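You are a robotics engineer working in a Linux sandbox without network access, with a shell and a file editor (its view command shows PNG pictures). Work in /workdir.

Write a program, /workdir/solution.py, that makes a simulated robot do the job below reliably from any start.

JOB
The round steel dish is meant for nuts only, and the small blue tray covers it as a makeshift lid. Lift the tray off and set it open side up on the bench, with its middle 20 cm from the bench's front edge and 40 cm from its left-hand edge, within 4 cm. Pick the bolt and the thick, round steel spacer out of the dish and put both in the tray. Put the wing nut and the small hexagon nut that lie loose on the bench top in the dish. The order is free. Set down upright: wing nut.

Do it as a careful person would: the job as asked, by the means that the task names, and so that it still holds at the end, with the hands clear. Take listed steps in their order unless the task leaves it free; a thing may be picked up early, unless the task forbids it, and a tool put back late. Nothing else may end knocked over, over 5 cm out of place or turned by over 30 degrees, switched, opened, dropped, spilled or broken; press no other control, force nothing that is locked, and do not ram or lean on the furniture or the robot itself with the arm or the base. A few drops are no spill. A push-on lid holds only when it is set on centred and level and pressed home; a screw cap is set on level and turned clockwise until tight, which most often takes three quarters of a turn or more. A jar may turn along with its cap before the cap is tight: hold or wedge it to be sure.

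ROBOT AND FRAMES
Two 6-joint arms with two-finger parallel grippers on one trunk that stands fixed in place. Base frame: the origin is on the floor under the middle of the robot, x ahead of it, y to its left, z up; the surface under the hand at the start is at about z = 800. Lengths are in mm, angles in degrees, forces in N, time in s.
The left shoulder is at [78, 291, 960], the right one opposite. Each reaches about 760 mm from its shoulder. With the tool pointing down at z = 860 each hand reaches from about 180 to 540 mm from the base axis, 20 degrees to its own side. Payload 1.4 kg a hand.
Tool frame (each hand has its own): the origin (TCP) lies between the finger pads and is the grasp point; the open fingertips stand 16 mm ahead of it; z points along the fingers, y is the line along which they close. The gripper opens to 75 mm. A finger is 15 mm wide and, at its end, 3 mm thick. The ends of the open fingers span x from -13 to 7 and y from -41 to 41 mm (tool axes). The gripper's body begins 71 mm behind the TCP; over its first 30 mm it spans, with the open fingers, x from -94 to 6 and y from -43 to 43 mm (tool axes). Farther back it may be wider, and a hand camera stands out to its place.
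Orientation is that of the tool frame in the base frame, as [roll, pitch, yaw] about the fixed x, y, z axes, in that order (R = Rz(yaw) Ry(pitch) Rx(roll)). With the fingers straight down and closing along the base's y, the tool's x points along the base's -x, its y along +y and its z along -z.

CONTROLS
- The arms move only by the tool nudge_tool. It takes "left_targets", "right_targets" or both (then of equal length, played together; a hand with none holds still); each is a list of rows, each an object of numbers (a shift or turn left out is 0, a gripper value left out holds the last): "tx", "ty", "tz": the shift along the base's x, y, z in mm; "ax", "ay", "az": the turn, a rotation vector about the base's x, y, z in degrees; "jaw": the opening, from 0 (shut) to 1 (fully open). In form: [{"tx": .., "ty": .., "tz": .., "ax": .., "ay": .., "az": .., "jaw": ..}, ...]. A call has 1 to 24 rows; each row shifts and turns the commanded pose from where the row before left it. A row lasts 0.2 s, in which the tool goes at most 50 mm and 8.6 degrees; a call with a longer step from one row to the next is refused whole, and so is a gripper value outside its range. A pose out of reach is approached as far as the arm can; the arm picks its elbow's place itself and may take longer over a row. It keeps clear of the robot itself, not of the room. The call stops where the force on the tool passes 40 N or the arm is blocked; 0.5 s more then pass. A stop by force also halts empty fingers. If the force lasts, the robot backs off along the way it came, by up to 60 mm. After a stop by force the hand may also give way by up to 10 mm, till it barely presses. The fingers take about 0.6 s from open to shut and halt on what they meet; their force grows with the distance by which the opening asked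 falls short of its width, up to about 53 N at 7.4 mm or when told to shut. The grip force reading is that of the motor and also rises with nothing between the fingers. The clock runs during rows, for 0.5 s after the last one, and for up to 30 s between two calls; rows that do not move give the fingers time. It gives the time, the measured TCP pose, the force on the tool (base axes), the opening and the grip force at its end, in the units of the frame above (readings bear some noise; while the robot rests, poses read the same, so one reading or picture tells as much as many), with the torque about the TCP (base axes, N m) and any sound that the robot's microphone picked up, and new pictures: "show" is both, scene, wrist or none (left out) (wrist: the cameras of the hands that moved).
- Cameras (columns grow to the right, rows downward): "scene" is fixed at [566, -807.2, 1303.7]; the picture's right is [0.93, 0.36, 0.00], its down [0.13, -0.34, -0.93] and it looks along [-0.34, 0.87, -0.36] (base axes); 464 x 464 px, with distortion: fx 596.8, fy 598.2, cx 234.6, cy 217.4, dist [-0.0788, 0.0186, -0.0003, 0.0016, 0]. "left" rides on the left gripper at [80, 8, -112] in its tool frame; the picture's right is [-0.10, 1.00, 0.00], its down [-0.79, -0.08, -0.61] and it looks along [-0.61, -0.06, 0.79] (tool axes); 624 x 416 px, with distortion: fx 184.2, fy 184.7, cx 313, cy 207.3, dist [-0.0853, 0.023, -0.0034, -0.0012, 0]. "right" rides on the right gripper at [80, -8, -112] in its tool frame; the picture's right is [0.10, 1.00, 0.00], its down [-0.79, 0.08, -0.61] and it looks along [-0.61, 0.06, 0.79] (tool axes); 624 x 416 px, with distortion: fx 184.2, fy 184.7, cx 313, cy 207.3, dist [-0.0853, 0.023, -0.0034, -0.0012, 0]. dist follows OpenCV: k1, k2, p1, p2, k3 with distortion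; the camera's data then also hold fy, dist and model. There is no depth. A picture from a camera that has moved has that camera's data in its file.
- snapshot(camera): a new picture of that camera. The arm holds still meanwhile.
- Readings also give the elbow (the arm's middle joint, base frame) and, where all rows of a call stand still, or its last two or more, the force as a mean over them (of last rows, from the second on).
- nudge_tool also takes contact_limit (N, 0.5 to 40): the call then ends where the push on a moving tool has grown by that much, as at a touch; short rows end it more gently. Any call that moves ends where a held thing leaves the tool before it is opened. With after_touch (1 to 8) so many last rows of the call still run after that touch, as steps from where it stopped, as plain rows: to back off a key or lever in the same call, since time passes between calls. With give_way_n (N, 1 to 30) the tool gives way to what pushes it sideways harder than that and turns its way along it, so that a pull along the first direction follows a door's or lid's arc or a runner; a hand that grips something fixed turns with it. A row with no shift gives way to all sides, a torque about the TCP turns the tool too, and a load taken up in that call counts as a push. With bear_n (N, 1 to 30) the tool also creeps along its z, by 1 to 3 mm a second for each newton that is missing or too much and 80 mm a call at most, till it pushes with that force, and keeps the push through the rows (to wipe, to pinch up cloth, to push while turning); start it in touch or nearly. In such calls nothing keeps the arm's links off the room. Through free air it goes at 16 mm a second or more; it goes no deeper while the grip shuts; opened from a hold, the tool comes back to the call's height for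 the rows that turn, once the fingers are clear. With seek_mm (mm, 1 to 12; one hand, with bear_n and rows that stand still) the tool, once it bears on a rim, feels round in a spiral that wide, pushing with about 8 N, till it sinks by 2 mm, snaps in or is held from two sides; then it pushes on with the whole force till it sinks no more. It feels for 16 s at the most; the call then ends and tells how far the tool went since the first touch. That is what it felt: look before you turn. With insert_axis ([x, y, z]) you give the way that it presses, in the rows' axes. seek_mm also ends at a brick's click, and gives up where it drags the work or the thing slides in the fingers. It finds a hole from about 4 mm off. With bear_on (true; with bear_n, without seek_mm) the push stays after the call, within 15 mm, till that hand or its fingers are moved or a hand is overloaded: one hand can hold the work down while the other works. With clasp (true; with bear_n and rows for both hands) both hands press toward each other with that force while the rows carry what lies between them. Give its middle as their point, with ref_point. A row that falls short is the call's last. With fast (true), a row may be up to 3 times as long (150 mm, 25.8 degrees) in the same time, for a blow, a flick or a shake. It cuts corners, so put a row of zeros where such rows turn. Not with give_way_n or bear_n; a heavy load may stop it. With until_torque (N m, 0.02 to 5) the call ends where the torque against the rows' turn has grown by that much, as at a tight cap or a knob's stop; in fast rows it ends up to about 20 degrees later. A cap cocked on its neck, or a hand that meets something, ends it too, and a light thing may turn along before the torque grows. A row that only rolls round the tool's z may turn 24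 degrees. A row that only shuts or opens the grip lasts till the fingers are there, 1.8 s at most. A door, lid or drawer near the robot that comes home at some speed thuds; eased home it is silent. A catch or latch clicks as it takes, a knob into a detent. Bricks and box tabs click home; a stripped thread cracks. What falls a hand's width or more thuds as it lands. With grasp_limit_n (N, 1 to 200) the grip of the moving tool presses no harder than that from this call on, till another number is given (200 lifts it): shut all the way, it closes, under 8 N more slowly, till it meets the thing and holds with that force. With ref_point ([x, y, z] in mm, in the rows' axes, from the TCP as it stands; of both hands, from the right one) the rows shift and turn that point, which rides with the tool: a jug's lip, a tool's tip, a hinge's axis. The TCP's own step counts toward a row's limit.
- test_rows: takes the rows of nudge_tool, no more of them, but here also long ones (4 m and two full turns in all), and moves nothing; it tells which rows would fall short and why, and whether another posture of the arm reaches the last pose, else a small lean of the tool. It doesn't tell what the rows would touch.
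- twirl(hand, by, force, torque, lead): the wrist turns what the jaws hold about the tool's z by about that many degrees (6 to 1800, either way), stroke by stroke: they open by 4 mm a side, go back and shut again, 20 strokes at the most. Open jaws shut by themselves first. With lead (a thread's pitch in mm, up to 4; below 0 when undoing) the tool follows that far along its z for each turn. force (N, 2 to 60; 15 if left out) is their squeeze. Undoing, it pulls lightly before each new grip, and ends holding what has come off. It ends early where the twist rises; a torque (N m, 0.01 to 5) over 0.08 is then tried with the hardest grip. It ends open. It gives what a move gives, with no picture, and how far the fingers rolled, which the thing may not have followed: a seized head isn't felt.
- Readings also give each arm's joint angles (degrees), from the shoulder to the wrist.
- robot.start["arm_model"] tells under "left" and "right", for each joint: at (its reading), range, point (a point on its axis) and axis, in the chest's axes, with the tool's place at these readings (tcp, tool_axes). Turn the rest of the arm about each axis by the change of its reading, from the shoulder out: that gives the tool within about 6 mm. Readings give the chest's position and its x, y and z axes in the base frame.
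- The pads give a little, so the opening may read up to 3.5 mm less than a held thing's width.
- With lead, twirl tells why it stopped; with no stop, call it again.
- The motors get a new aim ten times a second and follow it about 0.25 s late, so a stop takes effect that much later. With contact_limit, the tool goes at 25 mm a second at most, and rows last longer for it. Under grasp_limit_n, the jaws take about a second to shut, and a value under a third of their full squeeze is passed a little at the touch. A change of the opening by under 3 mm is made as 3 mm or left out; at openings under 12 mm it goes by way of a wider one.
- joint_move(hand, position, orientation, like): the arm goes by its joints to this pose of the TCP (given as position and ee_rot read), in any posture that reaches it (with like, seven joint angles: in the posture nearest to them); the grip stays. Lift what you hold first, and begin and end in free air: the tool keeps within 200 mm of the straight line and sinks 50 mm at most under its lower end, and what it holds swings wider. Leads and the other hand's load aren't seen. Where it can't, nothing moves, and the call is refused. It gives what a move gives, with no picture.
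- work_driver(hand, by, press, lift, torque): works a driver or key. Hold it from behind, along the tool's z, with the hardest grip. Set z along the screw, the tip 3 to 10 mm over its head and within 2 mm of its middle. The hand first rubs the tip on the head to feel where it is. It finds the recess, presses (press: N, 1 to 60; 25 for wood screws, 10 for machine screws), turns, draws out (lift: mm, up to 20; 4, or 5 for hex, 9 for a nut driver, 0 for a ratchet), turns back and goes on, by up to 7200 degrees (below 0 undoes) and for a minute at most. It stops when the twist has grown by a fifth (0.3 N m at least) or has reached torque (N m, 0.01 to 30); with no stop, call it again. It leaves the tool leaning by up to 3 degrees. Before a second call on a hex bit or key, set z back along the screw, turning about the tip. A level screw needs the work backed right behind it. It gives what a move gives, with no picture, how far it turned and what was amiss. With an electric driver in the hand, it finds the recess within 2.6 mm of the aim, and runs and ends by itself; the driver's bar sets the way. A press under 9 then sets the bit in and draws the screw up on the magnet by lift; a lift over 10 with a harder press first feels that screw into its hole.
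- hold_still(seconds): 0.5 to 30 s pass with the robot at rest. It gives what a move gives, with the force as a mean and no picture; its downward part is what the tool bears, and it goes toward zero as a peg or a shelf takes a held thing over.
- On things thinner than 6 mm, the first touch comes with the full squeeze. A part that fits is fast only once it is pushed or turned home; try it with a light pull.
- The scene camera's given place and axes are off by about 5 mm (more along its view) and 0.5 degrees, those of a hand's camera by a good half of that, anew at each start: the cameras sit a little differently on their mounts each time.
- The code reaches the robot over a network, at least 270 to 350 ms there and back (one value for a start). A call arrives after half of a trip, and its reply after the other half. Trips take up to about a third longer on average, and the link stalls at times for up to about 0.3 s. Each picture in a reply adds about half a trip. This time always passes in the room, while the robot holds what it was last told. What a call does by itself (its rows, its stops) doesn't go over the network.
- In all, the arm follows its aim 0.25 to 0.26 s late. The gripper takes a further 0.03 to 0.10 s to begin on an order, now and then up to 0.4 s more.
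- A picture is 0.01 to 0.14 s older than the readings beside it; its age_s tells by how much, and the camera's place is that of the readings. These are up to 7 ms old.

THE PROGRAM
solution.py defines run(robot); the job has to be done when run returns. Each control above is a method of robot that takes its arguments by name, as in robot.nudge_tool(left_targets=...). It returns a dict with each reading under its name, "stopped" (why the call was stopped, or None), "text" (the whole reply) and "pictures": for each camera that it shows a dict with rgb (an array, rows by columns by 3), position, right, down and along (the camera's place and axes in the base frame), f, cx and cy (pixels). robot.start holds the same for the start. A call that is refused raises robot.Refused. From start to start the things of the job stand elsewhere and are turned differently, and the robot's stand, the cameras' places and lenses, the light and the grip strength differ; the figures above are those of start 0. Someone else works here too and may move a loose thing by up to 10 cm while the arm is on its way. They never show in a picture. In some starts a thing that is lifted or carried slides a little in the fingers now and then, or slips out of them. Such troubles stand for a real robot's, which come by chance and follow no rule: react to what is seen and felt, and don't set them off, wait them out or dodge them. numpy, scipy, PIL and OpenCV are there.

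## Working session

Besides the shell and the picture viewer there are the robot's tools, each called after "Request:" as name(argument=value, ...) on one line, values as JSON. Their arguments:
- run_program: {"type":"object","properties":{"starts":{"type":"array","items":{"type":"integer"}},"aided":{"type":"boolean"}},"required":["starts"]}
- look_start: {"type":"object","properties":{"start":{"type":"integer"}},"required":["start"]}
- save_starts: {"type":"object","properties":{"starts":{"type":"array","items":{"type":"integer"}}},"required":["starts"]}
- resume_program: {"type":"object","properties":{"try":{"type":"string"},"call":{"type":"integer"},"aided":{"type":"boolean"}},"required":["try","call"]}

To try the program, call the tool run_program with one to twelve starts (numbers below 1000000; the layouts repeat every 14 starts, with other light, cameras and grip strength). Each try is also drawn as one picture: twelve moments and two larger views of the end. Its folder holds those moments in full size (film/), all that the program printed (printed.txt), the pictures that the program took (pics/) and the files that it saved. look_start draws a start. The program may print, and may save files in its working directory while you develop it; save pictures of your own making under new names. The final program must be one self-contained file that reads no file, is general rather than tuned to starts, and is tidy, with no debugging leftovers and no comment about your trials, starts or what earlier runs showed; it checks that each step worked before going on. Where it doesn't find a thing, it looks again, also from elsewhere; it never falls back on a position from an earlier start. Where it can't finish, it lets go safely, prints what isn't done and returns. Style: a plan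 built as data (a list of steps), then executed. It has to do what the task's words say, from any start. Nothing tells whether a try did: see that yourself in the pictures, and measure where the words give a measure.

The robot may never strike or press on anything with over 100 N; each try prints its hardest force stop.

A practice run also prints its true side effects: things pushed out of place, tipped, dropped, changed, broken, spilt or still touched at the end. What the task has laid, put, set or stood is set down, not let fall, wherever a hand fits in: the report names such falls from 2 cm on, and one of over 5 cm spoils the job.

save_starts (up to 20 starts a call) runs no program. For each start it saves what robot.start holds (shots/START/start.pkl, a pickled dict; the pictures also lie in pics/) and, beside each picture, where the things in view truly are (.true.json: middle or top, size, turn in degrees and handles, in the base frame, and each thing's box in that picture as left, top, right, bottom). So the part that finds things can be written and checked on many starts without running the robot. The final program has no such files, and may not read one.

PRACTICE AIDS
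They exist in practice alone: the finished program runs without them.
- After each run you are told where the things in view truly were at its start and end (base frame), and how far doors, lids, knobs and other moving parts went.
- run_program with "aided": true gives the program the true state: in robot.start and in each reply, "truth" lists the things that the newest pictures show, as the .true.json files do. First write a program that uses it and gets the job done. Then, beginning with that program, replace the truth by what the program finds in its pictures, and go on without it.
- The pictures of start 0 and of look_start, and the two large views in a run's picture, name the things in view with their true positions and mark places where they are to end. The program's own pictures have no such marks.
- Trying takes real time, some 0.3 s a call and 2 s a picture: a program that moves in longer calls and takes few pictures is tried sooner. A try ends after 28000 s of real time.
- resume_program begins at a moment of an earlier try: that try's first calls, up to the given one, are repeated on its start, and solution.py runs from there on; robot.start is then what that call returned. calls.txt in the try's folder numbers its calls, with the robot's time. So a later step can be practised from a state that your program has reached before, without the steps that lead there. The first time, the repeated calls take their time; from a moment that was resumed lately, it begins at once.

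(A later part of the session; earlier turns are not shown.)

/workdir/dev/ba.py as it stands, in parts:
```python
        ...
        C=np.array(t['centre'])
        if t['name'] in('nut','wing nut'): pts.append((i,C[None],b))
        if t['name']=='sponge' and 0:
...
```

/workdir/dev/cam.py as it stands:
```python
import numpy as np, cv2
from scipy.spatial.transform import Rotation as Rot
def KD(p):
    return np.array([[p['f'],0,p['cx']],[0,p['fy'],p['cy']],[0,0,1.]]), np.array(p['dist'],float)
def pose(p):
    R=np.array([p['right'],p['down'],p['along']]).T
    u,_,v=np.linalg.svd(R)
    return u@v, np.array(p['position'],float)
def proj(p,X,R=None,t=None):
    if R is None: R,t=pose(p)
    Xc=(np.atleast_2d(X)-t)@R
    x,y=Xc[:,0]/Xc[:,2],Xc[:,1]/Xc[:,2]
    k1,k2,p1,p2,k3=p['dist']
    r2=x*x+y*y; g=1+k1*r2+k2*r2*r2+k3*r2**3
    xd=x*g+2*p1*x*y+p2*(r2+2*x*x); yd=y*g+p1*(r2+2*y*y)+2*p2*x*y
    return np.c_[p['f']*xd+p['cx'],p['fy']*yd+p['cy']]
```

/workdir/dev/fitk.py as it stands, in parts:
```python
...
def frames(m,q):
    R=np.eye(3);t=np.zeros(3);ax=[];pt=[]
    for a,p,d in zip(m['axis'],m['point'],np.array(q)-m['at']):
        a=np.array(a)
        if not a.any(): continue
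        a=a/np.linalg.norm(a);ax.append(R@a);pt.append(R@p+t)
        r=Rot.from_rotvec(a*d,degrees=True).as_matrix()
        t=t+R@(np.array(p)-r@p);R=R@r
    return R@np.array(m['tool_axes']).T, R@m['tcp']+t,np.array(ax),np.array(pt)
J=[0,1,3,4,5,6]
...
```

```bash
cd /workdir; cat > dev/fitk2.py <<'E'
import pickle,numpy as np,sys
sys.path.insert(0,'dev')
from cam import *
from scipy.optimize import least_squares
np.set_printoptions(linewidth=200,suppress=True,precision=2)
exec(open('dev/fitk.py').read().split('J=[0')[0].split('precision=2)')[1])
J=[0,1,3,4,5,6]
for run in sys.argv[1:]:
    L=pickle.load(open(f'runs/{run}/log.pkl','rb'))
    V=[(c,r['pictures'][c],r) for n,kw,r in L for c in('left','right') if c in r.get('pictures',{})]
    R,T,X=pickle.load(open(f'runs/{run}/poses.pkl','rb'));obs=pickle.load(open(f'runs/{run}/obs.pkl','rb'))
    cnt=np.bincount([i for o in obs for i,_,_ in o],minlength=len(V))
    I=[i for i,v in enumerate(V) if cnt[i]>100]
    pre={}
    for i in I:
        c,p,r=V[i];m=L[0][2]['arm_model'][c];q=np.array(r[c+'_joint angles']);R0,t0,ax,pt=frames(m,q)
        lev=np.array([np.cross(ax[k],((pt[3]*.7+t0*.3) if k<3 else t0*.4+pt[5]*.6)-pt[k])[2] for k in range(6)])/300
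        Rc,tc=pose(p);tc=tc-r['chest position']
        pre[i]=(m,q,lev,R0.T@Rc,R0.T@(tc-t0))
    def model(x,i):
        m,q,lev,Rm,tm=pre[i];q=q.copy()
        q[J]+=x[:6];q[[1,3,4]]-=x[12:15]*lev[1:4]
        R1,t1,_,_=frames(m,q)
        return R1@Rot.from_rotvec(x[6:9],degrees=True).as_matrix()@Rm, t1+R1@(tm+x[9:12])+V[i][2]['chest position']
    C=np.array([400,0,800.])
    for sag in(1e-3,1):
        def f(x):
            o=[];G=Rot.from_rotvec(x[30:33],degrees=True).as_matrix()
            for i in I:
                Rm,tm=model(x[:15] if V[i][0]=='left' else x[15:30],i);o.append(np.r_[Rot.from_matrix(G@R[i]@Rm.T).as_rotvec(degrees=True)/0.15,(C+(1+x[36]/100)*G@(T[i]-C)+x[33:36]-tm)/0.7])
            return np.r_[np.ravel(o),np.ravel([np.r_[y[:6]/3,y[6:9]/0.25,y[9:12]/2,y[12:]/sag] for y in (x[:15],x[15:30])]),x[30:33]/.5]
        s=least_squares(f,np.zeros(37),loss='soft_l1');res=s.fun[:6*len(I)].reshape(-1,6)*([.15]*3+[.7]*3)
        for y in (s.x[:15],s.x[15:30]): print(run,'dq',y[:6],'cam',y[6:12],'sag',y[12:])
        print('    gauge',s.x[30:],' rms',res.std(0),'max',np.abs(res).max(0))
E
python3 dev/fitk2.py 003_start2 003_start7 003_start0
```

```text
003_start2 dq [-4.16  0.22  1.27  4.78  0.28  1.43] cam [ 0.46 -0.02  0.01 -3.29 -0.8   0.1 ] sag [0. 0. 0.]
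003_start2 dq [ 3.57  0.45 -0.86 -2.12  1.25 -0.16] cam [-0.5   0.09 -0.    3.79 -0.09 -7.54] sag [0. 0. 0.]
    gauge [-0.08  0.64  3.7  -3.7  17.02  0.09  1.12]  rms [0.06 0.17 0.12 0.55 0.56 0.41] max [0.15 0.45 0.23 1.82 1.32 1.17]
003_start2 dq [-4.09  0.    0.54  4.98 -0.14  1.5 ] cam [ 0.07 -0.08 -0.01 -2.81 -0.21  1.39] sag [0.11 0.84 2.38]
003_start2 dq [ 3.59 -0.2  -0.75 -2.14  0.92 -0.15] cam [-0.16  0.05 -0.01  3.69  0.04 -7.04] sag [0.35 0.22 0.94]
    gauge [-0.1   0.67  3.72 -4.94 16.96 -0.24  1.11]  rms [0.06 0.09 0.12 0.46 0.54 0.36] max [0.14 0.31 0.23 1.06 1.31 1.16]
003_start7 dq [ 1.57  0.85 -0.51  1.12  0.15 -0.33] cam [ 0.09  0.04  0.07  0.07 -3.37 -2.35] sag [0. 0. 0.]
003_start7 dq [-1.07  0.91  0.2   3.29  1.66 -4.43] cam [-0.04  0.01 -0.08  2.82  2.56  1.5 ] sag [0. 0. 0.]
    gauge [-0.79  0.81 -1.01 -6.91 -7.59 -8.72  6.23]  rms [0.1  0.17 0.11 0.68 0.66 0.56] max [0.28 0.45 0.2  1.71 1.31 1.36]
003_start7 dq [ 1.57 -0.19 -0.34  0.95 -0.18 -0.39] cam [-0.27  0.01  0.07 -0.23 -3.79 -1.6 ] sag [0.56 0.49 1.01]
003_start7 dq [-0.88  0.61 -0.18  3.5   1.44 -4.19] cam [ 0.15  0.01 -0.07  3.79  1.74  3.2 ] sag [0.16 0.48 2.74]
    gauge [-0.77  0.81 -1.07 -8.55 -7.56 -9.56  6.21]  rms [0.07 0.09 0.11 0.53 0.65 0.48] max [0.18 0.26 0.2  1.36 1.4  1.02]
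003_start0 dq [-1.02  0.7  -0.05 -0.47 -1.54  1.26] cam [ 0.38 -0.16  0.01  0.11 -0.39 -0.45] sag [0. 0. 0.]
003_start0 dq [ 0.54  0.95 -0.47 -0.79  2.46  2.11] cam [-0.39 -0.31  0.03 -3.99 -0.46 -1.51] sag [0. 0. 0.]
    gauge [ 0.04  0.93  0.14 -0.56  4.88 -3.09 -1.64]  rms [0.06 0.12 0.13 0.35 0.66 0.32] max [0.14 0.4  0.23 0.95 1.26 0.79]
003_start0 dq [-1.06  0.22 -0.17 -0.57 -1.9   1.26] cam [ 0.05 -0.2   0.   -0.02 -0.29  0.3 ] sag [0.26 0.54 1.02]
003_start0 dq [ 0.58  0.67 -0.65 -0.84  2.31  2.11] cam [-0.22 -0.33  0.03 -4.06 -0.54 -0.95] sag [0.18 0.44 0.57]
    gauge [ 0.01  0.99  0.18 -1.32  4.93 -4.12 -1.6 ]  rms [0.06 0.08 0.13 0.33 0.63 0.31] max [0.14 0.26 0.23 0.84 1.21 0.64]
```

```bash
cd /workdir; cat > dev/fitk2.py <<'E'
import pickle,numpy as np,sys
sys.path.insert(0,'dev')
from cam import *
from scipy.optimize import least_squares
np.set_printoptions(linewidth=200,suppress=True,precision=2)
exec(open('dev/fitk.py').read().split('J=[0')[0].split('precision=2)')[1])
J=[0,1,3,4,5,6]
for run in sys.argv[1:]:
    L=pickle.load(open(f'runs/{run}/log.pkl','rb'))
    V=[(c,r['pictures'][c],r) for n,kw,r in L for c in('left','right') if c in r.get('pictures',{})]
    R,T,X=pickle.load(open(f'runs/{run}/poses.pkl','rb'));obs=pickle.load(open(f'runs/{run}/obs.pkl','rb'))
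    cnt=np.bincount([i for o in obs for i,_,_ in o],minlength=len(V))
    print('cross tracks',sum(len({V[i][0] for i,_,_ in o})>1 for o in obs))
    top=[t for t in L[0][2]['truth'] if t['name']=='workbench top'][0]['top'];C=np.array([top[0]-260,top[1]+300,800.])
    for side in('left','right'):
      I=[i for i,v in enumerate(V) if cnt[i]>100 and v[0]==side]
      pre={}
      for i in I:
        c,p,r=V[i];m=L[0][2]['arm_model'][c];q=np.array(r[c+'_joint angles']);R0,t0,ax,pt=frames(m,q)
        lev=np.array([np.cross(ax[k],((pt[3]*.7+t0*.3) if k<3 else t0*.4+pt[5]*.6)-pt[k])[2] for k in range(6)])/300
        Rc,tc=pose(p);tc=tc-r['chest position']
        pre[i]=(m,q,lev,R0.T@Rc,R0.T@(tc-t0))
      def model(x,i):
        m,q,lev,Rm,tm=pre[i];q=q.copy()
        q[J]+=x[:6];q[[1,3,4]]-=x[12:15]*lev[1:4]
        R1,t1,_,_=frames(m,q)
        return R1@Rot.from_rotvec(x[6:9],degrees=True).as_matrix()@Rm, t1+R1@(tm+x[9:12])+V[i][2]['chest position']
      for base in(1e-3,10):
        def f(y):
            o=[]
            for i in I:
                Rm,tm=model(y,i);o.append(np.r_[Rot.from_matrix(R[i]@Rm.T).as_rotvec(degrees=True)/0.15,(C+(1+y[15]/100)*(T[i]-C)-tm-y[16:19])/0.7])
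            return np.r_[np.ravel(o),y[:6]/3,y[6:9]/0.25,y[9:12]/2,y[12:15]/1,y[16:19]/base]
        s=least_squares(f,np.zeros(19),loss='soft_l1');res=s.fun[:6*len(I)].reshape(-1,6)*([.15]*3+[.7]*3);y=s.x
        print(run,'dq',y[:6],'cam',y[6:12],'sag',y[12:15],'\n     scale,base',y[15:],' rms',res.std(0))
E
python3 dev/fitk2.py 003_start2 003_start7 003_start0
```

```text
cross tracks 120
003_start2 dq [-1.22  2.81 -4.51  5.19  0.71  0.67] cam [  0.61  -0.08  -0.02 -14.15   0.33   2.9 ] sag [-0.65  3.75  1.29] 
     scale,base [ 0.2  0.  -0.  -0. ]  rms [0.14 0.14 0.15 0.48 2.04 1.58]
003_start2 dq [-0.23 -0.9   0.31  5.72  0.09  1.66] cam [-0.02 -0.03  0.01 -1.44 -0.59  1.42] sag [0.3  0.2  2.34] 
     scale,base [ 1.68 25.72  0.98 -4.96]  rms [0.08 0.1  0.15 0.35 0.57 0.37]
003_start2 dq [ 0.71 -2.55  2.09 -3.28  1.02  0.67] cam [ 0.04  0.12 -0.04 11.06  1.03 -6.6 ] sag [ 0.54 -0.14  1.82] 
     scale,base [ 1.14 -0.   -0.   -0.  ]  rms [0.11 0.12 0.12 0.62 1.23 1.09]
003_start2 dq [-0.02 -0.41 -0.85 -2.38  1.17 -0.04] cam [-0.22  0.08 -0.03  3.74  1.   -5.63] sag [0.16 0.34 1.19] 
     scale,base [  0.75 -15.93   2.36  -2.21]  rms [0.09 0.07 0.12 0.35 0.49 0.31]
cross tracks 132
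003_start7 dq [ 0.46  0.86 -2.8   2.22  1.13 -0.46] cam [  0.01   0.14   0.08  -4.56 -18.62   2.96] sag [-0.05  0.85  1.05] 
     scale,base [ 2.49  0.   -0.    0.  ]  rms [0.09 0.13 0.18 2.22 1.4  1.29]
003_start7 dq [ 0.01 -0.3  -0.3   1.01  0.91 -0.91] cam [-0.13 -0.16  0.06 -0.33 -2.62 -1.69] sag [0.42 0.37 1.17] 
     scale,base [  6.05   4.53 -23.59   8.94]  rms [0.07 0.12 0.18 0.35 0.73 0.42]
003_start7 dq [-1.49  2.86 -5.18  2.83  1.77 -5.94] cam [-0.59 -0.21  0.01 -4.79 -0.55  1.01] sag [-1.25  5.64  0.66] 
     scale,base [ 4.21  0.   -0.   -0.  ]  rms [0.16 0.13 0.14 0.65 1.44 0.9 ]
003_start7 dq [-0.18 -0.12 -0.76  3.79  1.16 -4.59] cam [ 0.01 -0.1  -0.05  1.7   1.14  0.58] sag [-0.11  0.97  2.32] 
     scale,base [  5.45  16.11 -12.08  -4.38]  rms [0.09 0.08 0.14 0.28 0.66 0.46]
cross tracks 169
003_start0 dq [-0.7  -1.28  0.53 -0.6  -1.63  1.41] cam [-0.03 -0.16  0.    2.18 -0.22  0.64] sag [0.49 0.   1.01] 
     scale,base [-1.02 -0.    0.   -0.  ]  rms [0.09 0.08 0.13 0.32 0.57 0.47]
003_start0 dq [-0.77 -0.75 -0.08 -0.43 -1.56  1.37] cam [ 0.04 -0.14  0.02  0.79 -0.98  0.64] sag [0.31 0.15 1.09] 
     scale,base [-1.53 -3.25  1.58 -1.69]  rms [0.09 0.07 0.13 0.25 0.56 0.35]
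003_start0 dq [ 0.84 -0.81  0.51 -1.12  2.64  2.53] cam [-0.13 -0.29  0.01 -0.66  0.27 -0.2 ] sag [ 0.27 -0.12  1.1 ] 
     scale,base [-1.66 -0.   -0.   -0.  ]  rms [0.14 0.11 0.15 0.42 0.92 0.7 ]
003_start0 dq [ 0.53  0.07 -0.66 -0.86  2.74  2.23] cam [-0.27 -0.3   0.01 -3.44  0.25 -0.14] sag [0.07 0.22 0.8 ] 
     scale,base [-1.8  -6.21  1.24 -0.6 ]  rms [0.14 0.09 0.15 0.34 0.7  0.53]
```

```bash
cd /workdir; python3 - <<'E'
import pickle,sys,numpy as np,cv2
sys.path.insert(0,'dev')
from cam import *
L=pickle.load(open('runs/003_start0/log.pkl','rb'))
ims=[]
for k,c in((21,'left'),(21,'right')):
    r=L[k][2];p=r['pictures'][c];im=p['rgb'][:,:,::-1]
    im=(255*(im/255.)**0.6).astype(np.uint8)
    S=3;x0,y0=160,160
    im=cv2.resize(im[y0:y0+170,x0:x0+310],None,fx=S,fy=S,interpolation=cv2.INTER_CUBIC)
    Rt=Rot.from_euler('xyz',r[c+'_ee_rot'],degrees=True)
    for P,col in(([[x,y,16] for x in(-13,0,7) for y in(-37.5,37.5)],(0,0,255)),([[0,y,z] for z in(0,-20,-40,-60) for y in(-37.5,37.5)],(0,255,0))):
        for u in proj(p,Rt.apply(P)+r[c+'_position']):
            cv2.circle(im,tuple(np.round((u+.5-[x0,y0])*S-.5).astype(int)),2,col,-1)
    ims.append(im)
cv2.imwrite('view/a.png',np.vstack(ims))
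E
```

```text
(no output)
```

View /workdir/view/a.png

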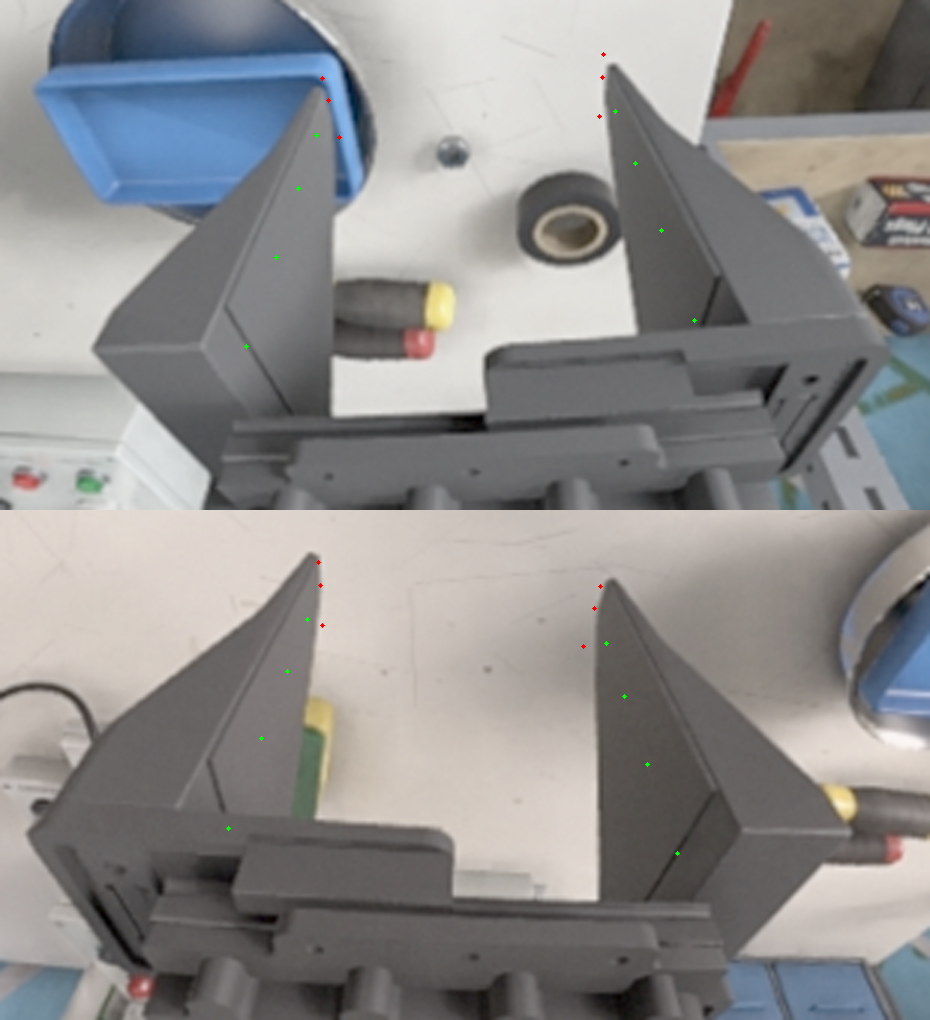

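```bash
cd /workdir; python3 - <<'E'
import pickle,sys,numpy as np,cv2
run='003_start0'
R,T,X=pickle.load(open(f'runs/{run}/poses.pkl','rb'));obs=pickle.load(open(f'runs/{run}/obs.pkl','rb'))
im=np.full((1000,1700,3),255,np.uint8)
def P(x,y): return int(700-y*.8),int(950-x*.8)
for x in range(0,1101,100): cv2.line(im,P(x,800),P(x,-700),(220,220,220)); cv2.putText(im,str(x),P(x,850),0,.4,0)
for y in range(-700,801,100): cv2.line(im,P(0,y),P(1100,y),(220,220,220)); cv2.putText(im,str(y),P(-30,y),0,.4,0)
cv2.rectangle(im,P(190,310),P(900,-700),(0,0,0))
for p,o in zip(X,obs):
    if len(o)<4 or np.ptp(T[[i for i,_,_ in o]],axis=0).max()<80: continue
    z=p[2]
    if z<780: c=(200,200,200)
    else: c=tuple(int(v) for v in cv2.applyColorMap(np.uint8([[np.clip((z-780)/400*255,0,255)]]),cv2.COLORMAP_JET)[0,0])
    cv2.circle(im,P(p[0],p[1]),2,c,-1)
cv2.imwrite('view/a.png',im[:,:1300])
E
```

```text
(no output)
```

View /workdir/view/a.png

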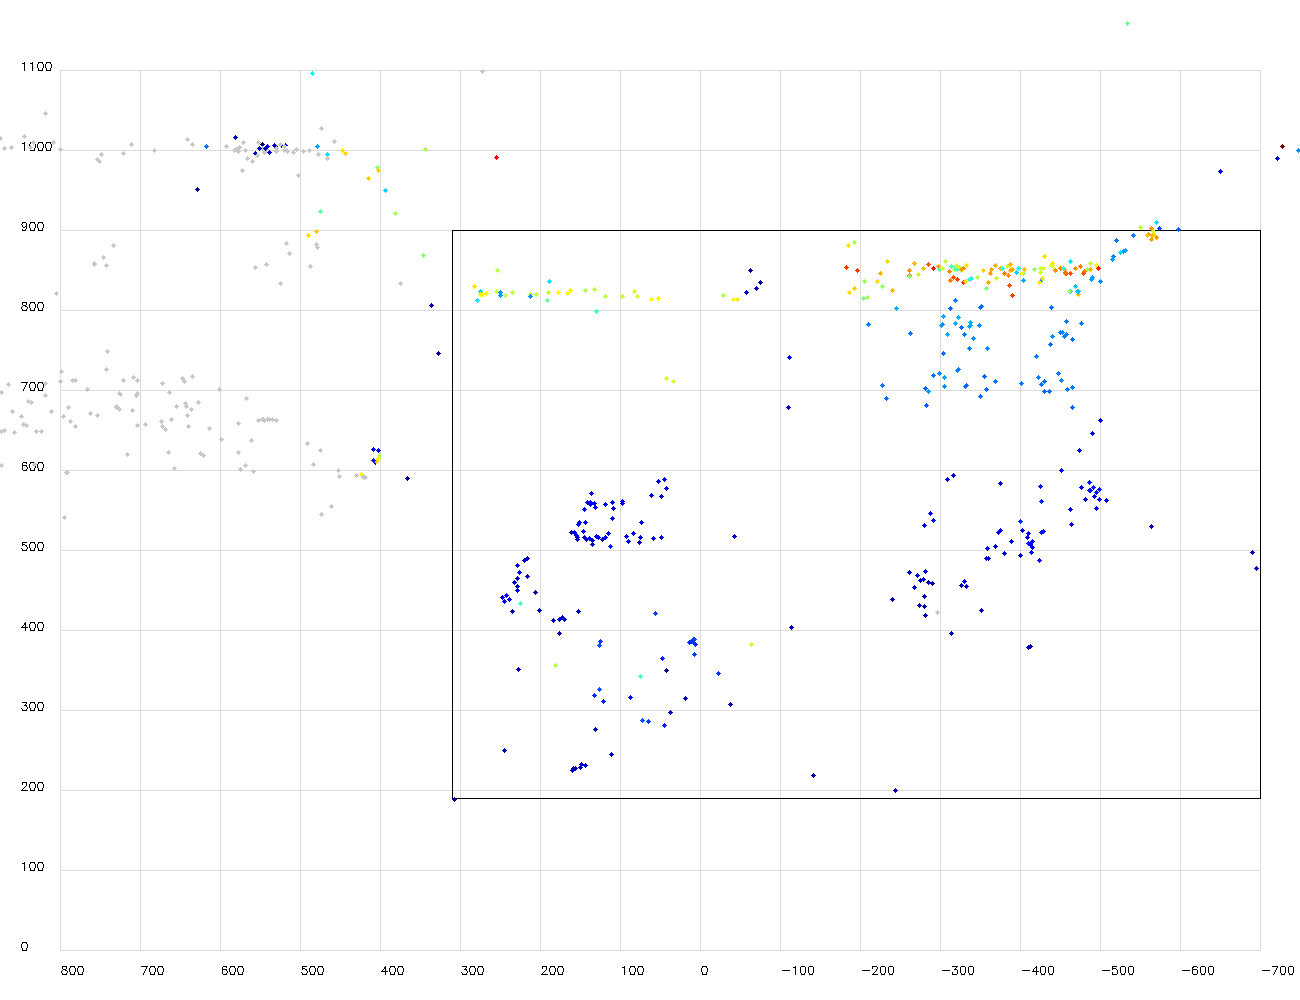

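```bash
cd /workdir; cat > dev/cal1.py <<'E'
import pickle,numpy as np,cv2,sys,itertools,time
from scipy.optimize import least_squares
from scipy.ndimage import map_coordinates
from scipy.spatial.transform import Rotation
np.set_printoptions(linewidth=200,suppress=True,precision=2)
def turn(v): return Rotation.from_rotvec(v,degrees=True).as_matrix()
def unit(v): return v/np.linalg.norm(v,axis=-1,keepdims=True)
class Chain:
    def __init__(s,start,hand):
        m=start['arm_model'][hand];s.keep=[i for i,a in enumerate(m['axis']) if any(a)]
        s.at=np.array(m['at'])[s.keep];s.axes=unit(np.array(m['axis'])[s.keep]);s.points=np.array(m['point'])[s.keep]+start['chest position']
        s.tcp=np.array(m['tcp'])+start['chest position'];s.tool=Rotation.from_matrix(np.array(m['tool_axes']).T).as_matrix()
        s.K=np.array([np.cross(np.eye(3),a) for a in s.axes])
    def forward(s,q):
        d=np.radians(q-s.at);R=np.broadcast_to(np.eye(3),d.shape[:-1]+(3,3));t=np.zeros(d.shape[:-1]+(3,));ax=[];pt=[]
        for k in range(6):
            ax.append(R@s.axes[k]);pt.append(R@s.points[k]+t);a=d[...,k,None,None]
            R=R@(np.eye(3)+np.sin(a)*s.K[k]+(1-np.cos(a))*(s.K[k]@s.K[k]));t=pt[-1]-R@s.points[k]
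        return R@s.tool,R@s.tcp+t,np.stack(ax,-2),np.stack(pt,-2)
    def levers(s,q):
        R,p,ax,pt=s.forward(q)
        c=pt[...,5,:]*.8+p*.2
        return np.cross(ax,c[...,None,:]-pt)[...,2]/300
mask=np.full((416,624),255,np.uint8)
cv2.fillPoly(mask,[np.array([(262,168),(280,175),(280,268),(345,268),(345,175),(372,168),(472,262),(440,320),(400,360),(400,416),(230,416),(230,360),(190,320),(160,268)])],0)
sift=cv2.SIFT_create(1200,contrastThreshold=0.015)
class View:
    def __init__(s,r,hand,chain):
        p=r['pictures'][hand];s.p=p;s.hand=hand;s.q=np.array(r[hand+'_joint angles'])[chain.keep]
        s.K=np.array([[p['f'],0,p['cx']],[0,p['fy'],p['cy']],[0,0,1.]]);s.D=np.array(p['dist'],float)
        Rc=Rotation.from_matrix(np.array([p['right'],p['down'],p['along']]).T).as_matrix()
        R,t,_,_=chain.forward(s.q);s.Rm=R.T@Rc;s.tm=R.T@(p['position']-t);s.lev=chain.levers(s.q)
        s.g=cv2.cvtColor(p['rgb'],cv2.COLOR_RGB2GRAY);s.gs=cv2.GaussianBlur(s.g.astype(np.float32),(0,0),.8)
        k,d=sift.detectAndCompute(s.g,mask);s.f=s.rays(np.array([x.pt for x in k])-.25);s.d=np.sqrt(d/d.sum(1,keepdims=True))
        s.R,s.t=Rc,np.array(p['position'])
    def rays(s,uv):
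        u=cv2.undistortPointsIter(np.asarray(uv,float)[:,None],s.K,s.D,None,None,(3,30,1e-7))[:,0];return unit(np.c_[u,np.ones(len(u))])
    def proj(s,X):
        sys.path.insert(0,'dev');from cam import proj
        return proj(s.p,X,s.R,s.t)
def match(a,b):
    ms=[m for m,n in cv2.BFMatcher().knnMatch(a.d,b.d,k=2) if m.distance<0.75*n.distance]
    if len(ms)<12: return None
    A=a.f[[m.queryIdx for m in ms]];B=b.f[[m.trainIdx for m in ms]]
    E,inl=cv2.findEssentialMat(A[:,:2]/A[:,2:],B[:,:2]/B[:,2:],np.eye(3),cv2.USAC_MAGSAC,0.999,1./184)
    if inl is None or inl.sum()<12: return None
    o=inl.ravel()>0
    return A[o],B[o]
SIG=np.r_[.5,.5,.5,3,3,3, 15,15,8, .25,.25,.25, 2,2,2, .5,.5,1]
def poses(chain,V,x,slack):
    q=np.array([v.q for v in V])+x[:6];q[:,1:4]-=x[15:18]*np.array([v.lev for v in V])[:,1:4]
    R,t,_,_=chain.forward(q)
    Rm=turn(x[9:12])@np.array([v.Rm for v in V]);tm=np.array([v.tm for v in V])+x[12:15]
    return turn(slack[:,:3])@R@Rm, t+np.einsum('nij,nj->ni',R,tm)+x[6:9]+slack[:,3:]
def edges(v,C,w):
    out=[]
    for k,(d,o) in enumerate([([0,-1,0],[-1,0,0]),([1,0,0],[0,1,0])]):
        d=np.array(d,float);o=np.array(o,float)
        if (v.t-C)@o>-8: continue
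        P=C+np.arange(10,600 if k==0 else 400,10)[:,None]*d
        c=(P-v.t)@v.R;P=P[c[:,2]>0.5*np.linalg.norm(c,axis=1)]
        if not len(P): continue
        u=v.proj(P);t=v.proj(P+d)-u;n=unit(t[:,::-1]*[1,-1]);n*=np.sign(((v.proj(P+o)-u)*n).sum(1))[:,None]
        s=np.arange(-w,w+.1,.25)
        for uu,nn in zip(u,n):
            if not(w+2<uu[0]<622-w and w+2<uu[1]<414-w) or not mask[int(uu[1]),int(uu[0])]: continue
            pr=map_coordinates(v.gs,(uu+s[:,None]*nn).T[::-1],order=3,prefilter=False);g=-np.gradient(pr);j=g.argmax()
            if g[j]<4 or j in(0,len(s)-1): continue
            e=s[j]+.25*.5*(g[j-1]-g[j+1])/(g[j-1]-2*g[j]+g[j+1])
            out.append((d,v.rays([uu+e*nn])[0]))
    return out
def calibrate(chain,V,C,sig=SIG,sl=(.12,.4),verbose=False,mean=np.zeros(18)):
    I=[];A=[];B=[]
    for i,j in itertools.combinations(range(len(V)),2):
        if np.linalg.norm(V[i].t-V[j].t)<10: continue
        m=match(V[i],V[j])
        if m:
            k=np.random.RandomState(0).permutation(len(m[0]))[:max(40,1500//len(V)**2*2)]
            I+=[(i,j)]*len(k);A+=list(m[0][k]);B+=list(m[1][k])
    I=np.array(I);A=np.array(A);B=np.array(B);n=len(V);E=None
    def f(z,sc):
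        x=z[:18]*sig+mean;R,t=poses(chain,V,x,z[18:].reshape(n,6)*np.repeat(sl,3))
        a=np.einsum('nij,nj->ni',R[I[:,0]],A);b=np.einsum('nij,nj->ni',R[I[:,1]],B);d=unit(t[I[:,1]]-t[I[:,0]])
        na=np.cross(d,a);nb=np.cross(d,b);r=(na*b).sum(1)/np.sqrt((na**2).sum(1)+(nb**2).sum(1)+1e-4)*184/.35
        if E is not None:
            m=unit(np.cross(C-t[E[0]],E[1]));r=np.r_[r,(m*np.einsum('nij,nj->ni',R[E[0]],E[2])).sum(1)*184/.5]
        return np.r_[np.sign(r)*sc*np.sqrt(np.log1p((r/sc)**2)),z]
    z=np.zeros(18+6*n)
    for w,sc in((0,10),(0,2),(16,10),(5,2),(3,2)):
        if w:
            e=[(i,d,b) for i,v in enumerate(V) for d,b in edges(v,C,w)];E=[np.array(k) for k in zip(*e)] if e else None
        s=least_squares(f,z,args=(sc,),method='lm' ,max_nfev=8*len(z));z=s.x
        R,t=poses(chain,V,z[:18]*sig+mean,z[18:].reshape(n,6)*np.repeat(sl,3))
        for v,r_,t_ in zip(V,R,t): v.R,v.t=r_,t_
    cov=np.linalg.inv(s.jac.T@s.jac)
    if verbose: print('  pairs',len(I),'edges',0 if E is None else (np.sum(E[1][:,0]==0),np.sum(E[1][:,0]==1)),'med',np.median(np.abs(s.fun[:len(I)]))*.35,'slack',(z[18:].reshape(n,6)*np.repeat(sl,3)).std(0))
    return z[:18]*sig+mean,np.sqrt(np.diag(cov))[:18]*sig
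if __name__=='__main__':
  for run in sys.argv[1:]:
    L=pickle.load(open(f'runs/{run}/log.pkl','rb'));st=L[0][2]
    top=[t for t in st['truth'] if t['name']=='workbench top'][0]['top'];C=np.array([top[0]-260,top[1]+300,800.])
    for hand in('left','right'):
        ch=Chain(st,hand);V=[View(r,hand,ch) for n,kw,r in L if hand in r.get('pictures',{})]
        x,sd=calibrate(ch,V,C,verbose=True)
        print(run,hand,'dq',x[:6],'base',x[6:9],'mount',x[9:15],'sag',x[15:]);print('      sd',sd)
        pickle.dump((x,[(v.R,v.t) for v in V]),open(f'runs/{run}/cal_{hand}.pkl','wb'))
        ims=[]
        for k in(1,6,14,21):
            v=V[k];im=cv2.resize(v.p['rgb'][:,:,::-1],None,fx=2,fy=2,interpolation=cv2.INTER_CUBIC);a=np.linspace(0,6.28,30)[:,None];ring=np.c_[np.cos(a),np.sin(a),0*a]
            for t in st['truth']:
                P=None
                if t['name']=='steel parts dish': P=ring*75+t['centre']+[0,0,21]
                if t['name']=='insulating tape': P=ring*31+t['centre']+[0,0,10]
                if t['name']=='nut': P=ring[::3]*9+t['centre']+[0,0,4]
                if t['name']=='wing nut': P=ring[::3]*6+t['centre']
                if t['name']=='fuse tray' and 'centre' in t: P=np.array([[35*i,65*j,8] for i in(-1,1) for j in np.linspace(-1,1,7)])+t['centre']
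                if P is not None:
                    for u in v.proj(P): cv2.circle(im,tuple(np.round(u*2+.5).astype(int)),1,(0,0,255),-1)
            ims.append(im[:520,300:1100])
        cv2.imwrite(f'view/{run}_{hand}.png',np.vstack([np.hstack(ims[:2]),np.hstack(ims[2:])]))
E
time python3 dev/cal1.py 003_start2 003_start7 003_start0
```

```text
  pairs 4958 edges (np.int64(471), np.int64(554)) med 0.13751675689958343 slack [0.08 0.09 0.14 0.17 0.4  0.36]
003_start2 left dq [-0.13 -0.21 -0.04  5.38 -0.51  1.82] base [24.25  4.5   0.03] mount [-0.42  0.06  0.02 -2.07 -1.08  3.27] sag [0.25 0.15 2.98]
      sd [0.09 0.26 0.32 0.25 0.12 0.26 0.83 0.78 1.64 0.08 0.08 0.24 0.39 0.63 0.81 0.13 0.33 0.45]
  pairs 4740 edges (np.int64(331), np.int64(557)) med 0.12911306341638965 slack [0.09 0.07 0.12 0.25 0.33 0.22]
003_start2 right dq [ 0.2  -0.38 -0.62 -2.56  1.16  0.22] base [-16.13   2.05  -1.62] mount [-0.18  0.3  -0.04  3.66  0.9  -4.46] sag [ 0.21 -0.05  1.94]
      sd [0.1  0.26 0.32 0.26 0.13 0.26 0.96 1.6  1.86 0.11 0.09 0.24 0.56 0.74 0.86 0.13 0.34 0.48]
  pairs 5300 edges (np.int64(424), np.int64(498)) med 0.12847386846236206 slack [0.08 0.08 0.12 0.33 0.41 0.24]
003_start7 left dq [-0.04  0.25 -0.08  0.57  0.23 -0.78] base [ 6.2  -2.45  5.86] mount [ 0.29 -0.04  0.03  1.12 -0.59 -2.14] sag [0.05 0.33 1.39]
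      sd [0.09 0.25 0.32 0.26 0.12 0.26 0.86 0.83 1.74 0.08 0.08 0.24 0.41 0.62 0.79 0.12 0.34 0.45]
  pairs 4379 edges (np.int64(408), np.int64(491)) med 0.14852972537929507 slack [0.11 0.1  0.12 0.33 0.51 0.35]
003_start7 right dq [ 0.5  -0.51 -0.27  3.85  2.07 -4.11] base [18.19 -0.76 -2.08] mount [-0.13  0.22 -0.05  1.36  0.72  0.65] sag [0.29 0.4  1.57]
      sd [0.11 0.27 0.32 0.28 0.13 0.26 0.98 1.83 2.02 0.09 0.1  0.24 0.59 0.72 0.87 0.13 0.35 0.48]
  pairs 5440 edges (np.int64(93), np.int64(449)) med 0.12786465948113476 slack [0.11 0.08 0.14 0.31 0.45 0.29]
003_start0 left dq [-0.61 -0.34 -0.23 -1.02 -1.88  1.61] base [-4.91  4.56  2.4 ] mount [-0.15  0.01  0.03  0.56 -1.25  1.5 ] sag [0.21 0.28 1.09]
      sd [0.11 0.26 0.31 0.24 0.13 0.26 0.83 1.06 1.6  0.07 0.08 0.24 0.4  0.59 0.8  0.12 0.33 0.46]
  pairs 4943 edges (np.int64(99), np.int64(412)) med 0.13256970115328115 slack [0.12 0.1  0.15 0.33 0.41 0.24]
003_start0 right dq [ 0.54  0.04 -0.44 -0.89  2.46  2.3 ] base [-6.   -1.14 -2.88] mount [-0.32 -0.29  0.03 -3.51 -0.3   0.09] sag [0.03 0.02 1.21]
      sd [0.1  0.23 0.31 0.25 0.11 0.26 0.9  1.54 1.88 0.08 0.08 0.24 0.5  0.62 0.82 0.12 0.34 0.46]
real	4m19.393s
user	4m29.212s
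sys	0m3.240s
```

View /workdir/view/003_start7_left.png

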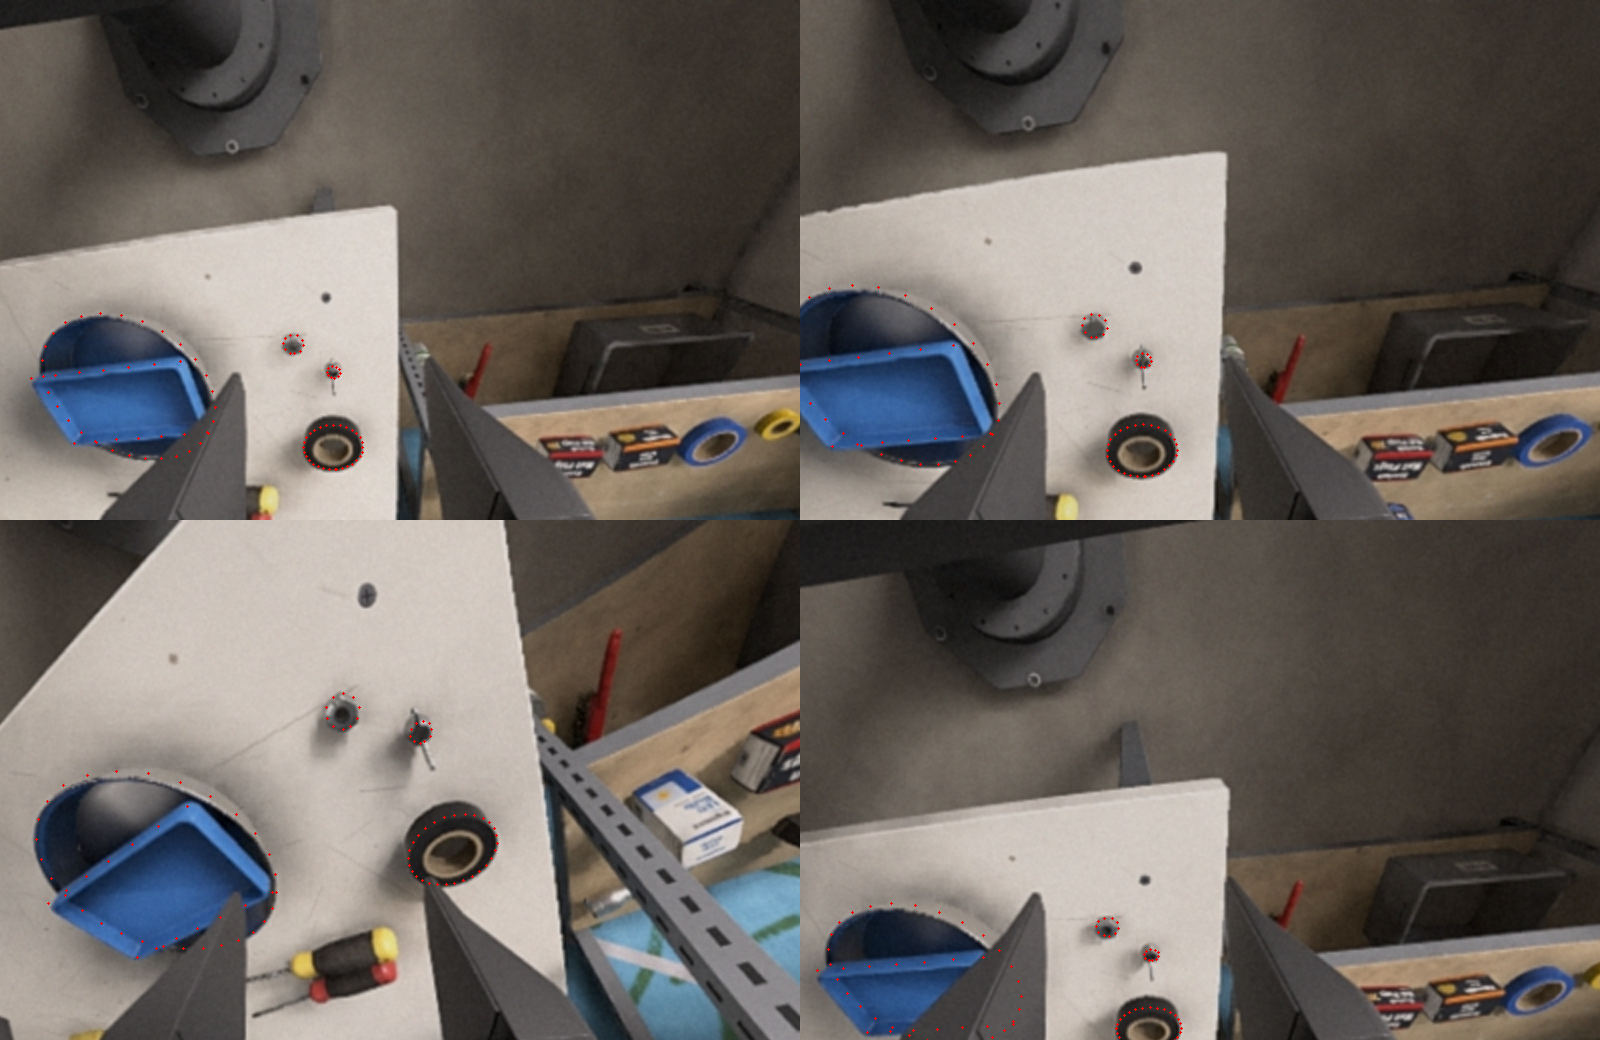

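```bash
cd /workdir; cat > dev/fing.py <<'E'
import sys;sys.path.insert(0,'dev')
from cal1 import *
im=np.full((900,1500,3),255,np.uint8)
def P(a,z,off): return int(off+a*8),int(600+z*8)
for off in(650,900):
  for a in range(-80,41,10):
    if (off==650 and a<=10) or (off==900 and a>=0): cv2.line(im,P(a,-70,off),P(a,25,off),(220,220,220));cv2.putText(im,str(a),P(a,28,off),0,.4,0)
for z in range(-70,21,10): cv2.line(im,P(-80,z,650),P(50,z,900),(220,220,220));cv2.putText(im,str(z),P(52,z,900),0,.4,0)
cols=[(255,0,0),(0,150,0),(0,0,255),(200,0,200),(0,150,200),(200,150,0)];ci=0
F=[];Bk=[]
for run in('003_start2','003_start7','003_start0'):
    L=pickle.load(open(f'runs/{run}/log.pkl','rb'));st=L[0][2]
    for hand in('left','right'):
        ch=Chain(st,hand);x,_=pickle.load(open(f'runs/{run}/cal_{hand}.pkl','rb'))
        rs=[r for n,kw,r in L if hand in r.get('pictures',{})]
        V=[View(r,hand,ch) for r in rs[:6]]
        Rm=turn(x[9:12])@Rotation.from_matrix([v.Rm for v in V]).mean().as_matrix();tm=np.mean([v.tm for v in V],0)+x[12:15]
        G=np.array([cv2.cvtColor(r['pictures'][hand]['rgb'],cv2.COLOR_RGB2GRAY) for r in rs]).astype(np.float32)
        g=cv2.GaussianBlur(np.percentile(G,85,axis=0).astype(np.float32),(0,0),.6)
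        gx=cv2.Sobel(g,cv2.CV_32F,1,0,ksize=1)
        for row in range(170,262):
            for sg,(a,b) in((-1,(170,300)),(1,(330,460))):
                d=gx[row,a:b]
                for kind,s in(('L',-1),('R',1)):
                    e=d*s;j=e.argmax()
                    if e[j]<25 or j in(0,len(e)-1): continue
                    u=a+j+.5*(e[j-1]-e[j+1])/(e[j-1]-2*e[j]+e[j+1])
                    r=Rm@V[0].rays([[u,row]])[0]
                    inner=(kind=='R')==(sg<0)
                    if inner:
                        X=tm+r*(sg*37.5-tm[1])/r[1];cv2.circle(im,P(X[0],X[2],650),1,cols[ci],-1);F.append(X)
                    else:
                        X=tm+r*(6.5-tm[0])/r[0];cv2.circle(im,P(abs(X[1])-37.5,X[2],900),1,cols[ci],-1);Bk.append(X)
        ci+=1
cv2.imwrite('view/a.png',im[:,:1400])
E
python3 dev/fing.py
```

```text
(no output)
```

View /workdir/view/a.png

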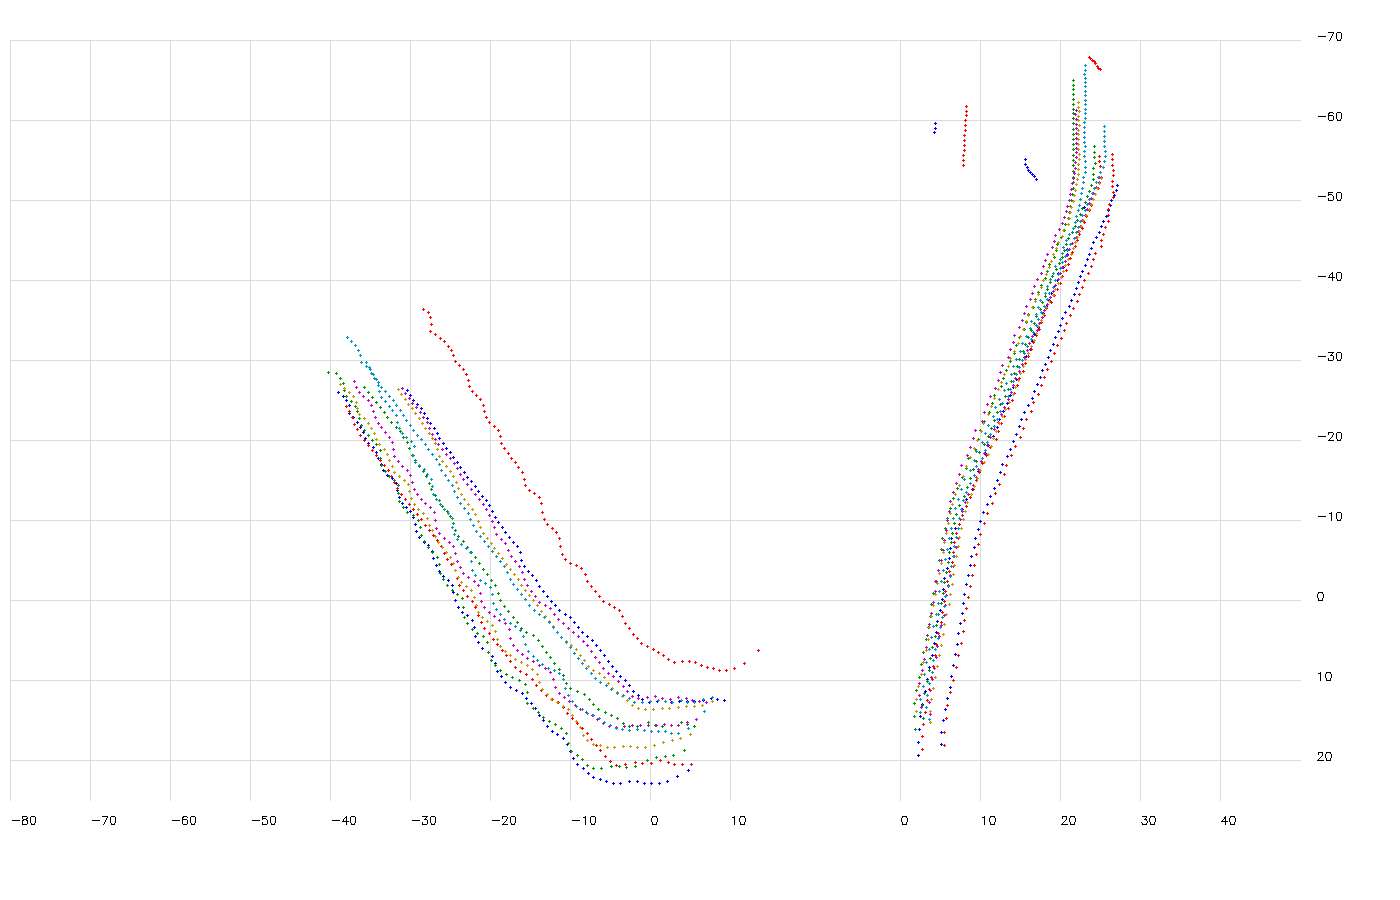

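```bash
cd /workdir; cat > dev/lag.py <<'E'
import sys;sys.path.insert(0,'dev')
from cal1 import *
def ik(ch,R,p,q):
    for _ in range(10):
        Rq,pq,ax,pt=ch.forward(q);J=np.r_[ax.T,np.cross(ax,pq-pt).T]
        q=q+np.degrees(np.linalg.solve(J,np.r_[Rotation.from_matrix(R@Rq.T).as_rotvec(),p-pq]))
    return q
for run in('003_start2','003_start7','003_start0'):
    L=pickle.load(open(f'runs/{run}/log.pkl','rb'));st=L[0][2]
    for hand in('left','right'):
        ch=Chain(st,hand);Q=np.array([np.array(r[hand+'_joint angles'])[ch.keep] for _,_,r in L])
        C=np.array([Q[0]]+[ik(ch,kw['cmd'][hand][1],kw['cmd'][hand][0],q) for (_,kw,r),q in zip(L[1:],Q[1:])])
        d=np.diff(C,axis=0);lag=(C-Q)[1:]
        print(run,hand,' | '.join('%.2f %.2f (%.2f)'%(np.mean(lag[d[:,j]>1.5,j]),np.mean(lag[d[:,j]<-1.5,j]),np.std(np.r_[lag[d[:,j]>1.5,j]-np.mean(lag[d[:,j]>1.5,j]),lag[d[:,j]<-1.5,j]-np.mean(lag[d[:,j]<-1.5,j])])) for j in range(6)))
print(np.c_[d,lag][:14])
E
python3 dev/lag.py
```

```text
003_start2 left 0.10 -0.25 (0.08) | 0.69 -0.65 (0.18) | 0.26 -0.42 (0.21) | 0.31 -0.31 (0.16) | 0.39 -0.37 (0.20) | 0.37 -0.36 (0.14)
003_start2 right 0.18 -0.13 (0.12) | 0.56 -0.67 (0.23) | 0.43 -0.42 (0.27) | 0.27 -0.24 (0.24) | 0.26 -0.31 (0.09) | 0.37 -0.31 (0.15)
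003_start7 left 0.19 -0.21 (0.12) | 0.61 -0.68 (0.22) | 0.47 -0.52 (0.28) | 0.34 -0.23 (0.18) | 0.43 -0.41 (0.13) | 0.42 -0.31 (0.10)
003_start7 right 0.21 -0.10 (0.11) | 0.44 -0.67 (0.20) | 0.24 -0.24 (0.29) | 0.29 -0.21 (0.22) | 0.33 -0.26 (0.16) | 0.17 -0.26 (0.09)
003_start0 left 0.33 -0.14 (0.13) | 0.52 -0.60 (0.19) | 0.28 -0.28 (0.32) | 0.21 -0.35 (0.24) | 0.36 -0.26 (0.09) | 0.48 -0.21 (0.15)
003_start0 right 0.14 -0.26 (0.12) | 0.76 -0.60 (0.27) | 0.10 -0.59 (0.45) | 0.25 0.01 (0.32) | 0.29 -0.31 (0.12) | 0.25 -0.35 (0.13)
[[-29.43 -11.96  17.52  -5.36   0.3  -29.23  -0.03  -0.26  -0.28   0.34  -0.3   -0.33]
 [  0.3    9.17 -11.73   2.56   0.     0.3    0.08   0.71  -0.91   0.6   -0.3   -0.12]
 [  8.87  -0.9    5.76  -4.86   0.     8.87   0.05   0.11  -0.25   0.04  -0.1    0.25]
 [ -0.71 -13.27  16.27  -2.99  -0.    -0.71  -0.27  -0.46   0.12   0.04  -0.1   -0.27]
 [-12.94   0.84  -0.93   0.1   -0.   -12.94  -0.1    0.18  -0.72   0.34  -0.4   -0.3 ]
 [  4.78  13.45  -9.88  -3.57   0.     4.78   0.28   0.93  -1.1    0.27  -0.3    0.38]
 [  4.86  13.99 -18.39   4.4    0.     4.86   0.33   1.52  -2.     1.07  -0.2    0.43]
 [  2.54   0.96  -1.54   0.57  -0.   -22.46   0.07   0.39  -0.13  -0.06  -0.2   -0.63]
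 [  3.91  -2.38   3.77  -1.39  -0.   -36.09   0.08  -0.59  -0.06   0.15   0.    -0.12]
 [  2.07  -4.24   6.5   -2.26  -0.   -27.93   0.15  -0.63   0.13  -0.01   0.    -0.35]
 [ -5.98   6.62 -10.26   3.65   0.    64.02  -0.33   0.49  -0.23   0.14   0.     0.17]
 [ -5.42  -5.06   7.91  -2.85   0.    54.58  -0.45  -0.67   0.18  -0.11  -0.1    0.15]
 [  5.42   5.06  -7.91   2.85  -0.   -54.58   0.07   0.29   0.17  -0.36   0.    -0.43]
 [ -0.   -15.07  21.64 -21.57  -0.01  -0.     0.06  -0.68   0.01   0.07   0.09  -0.33]]
```

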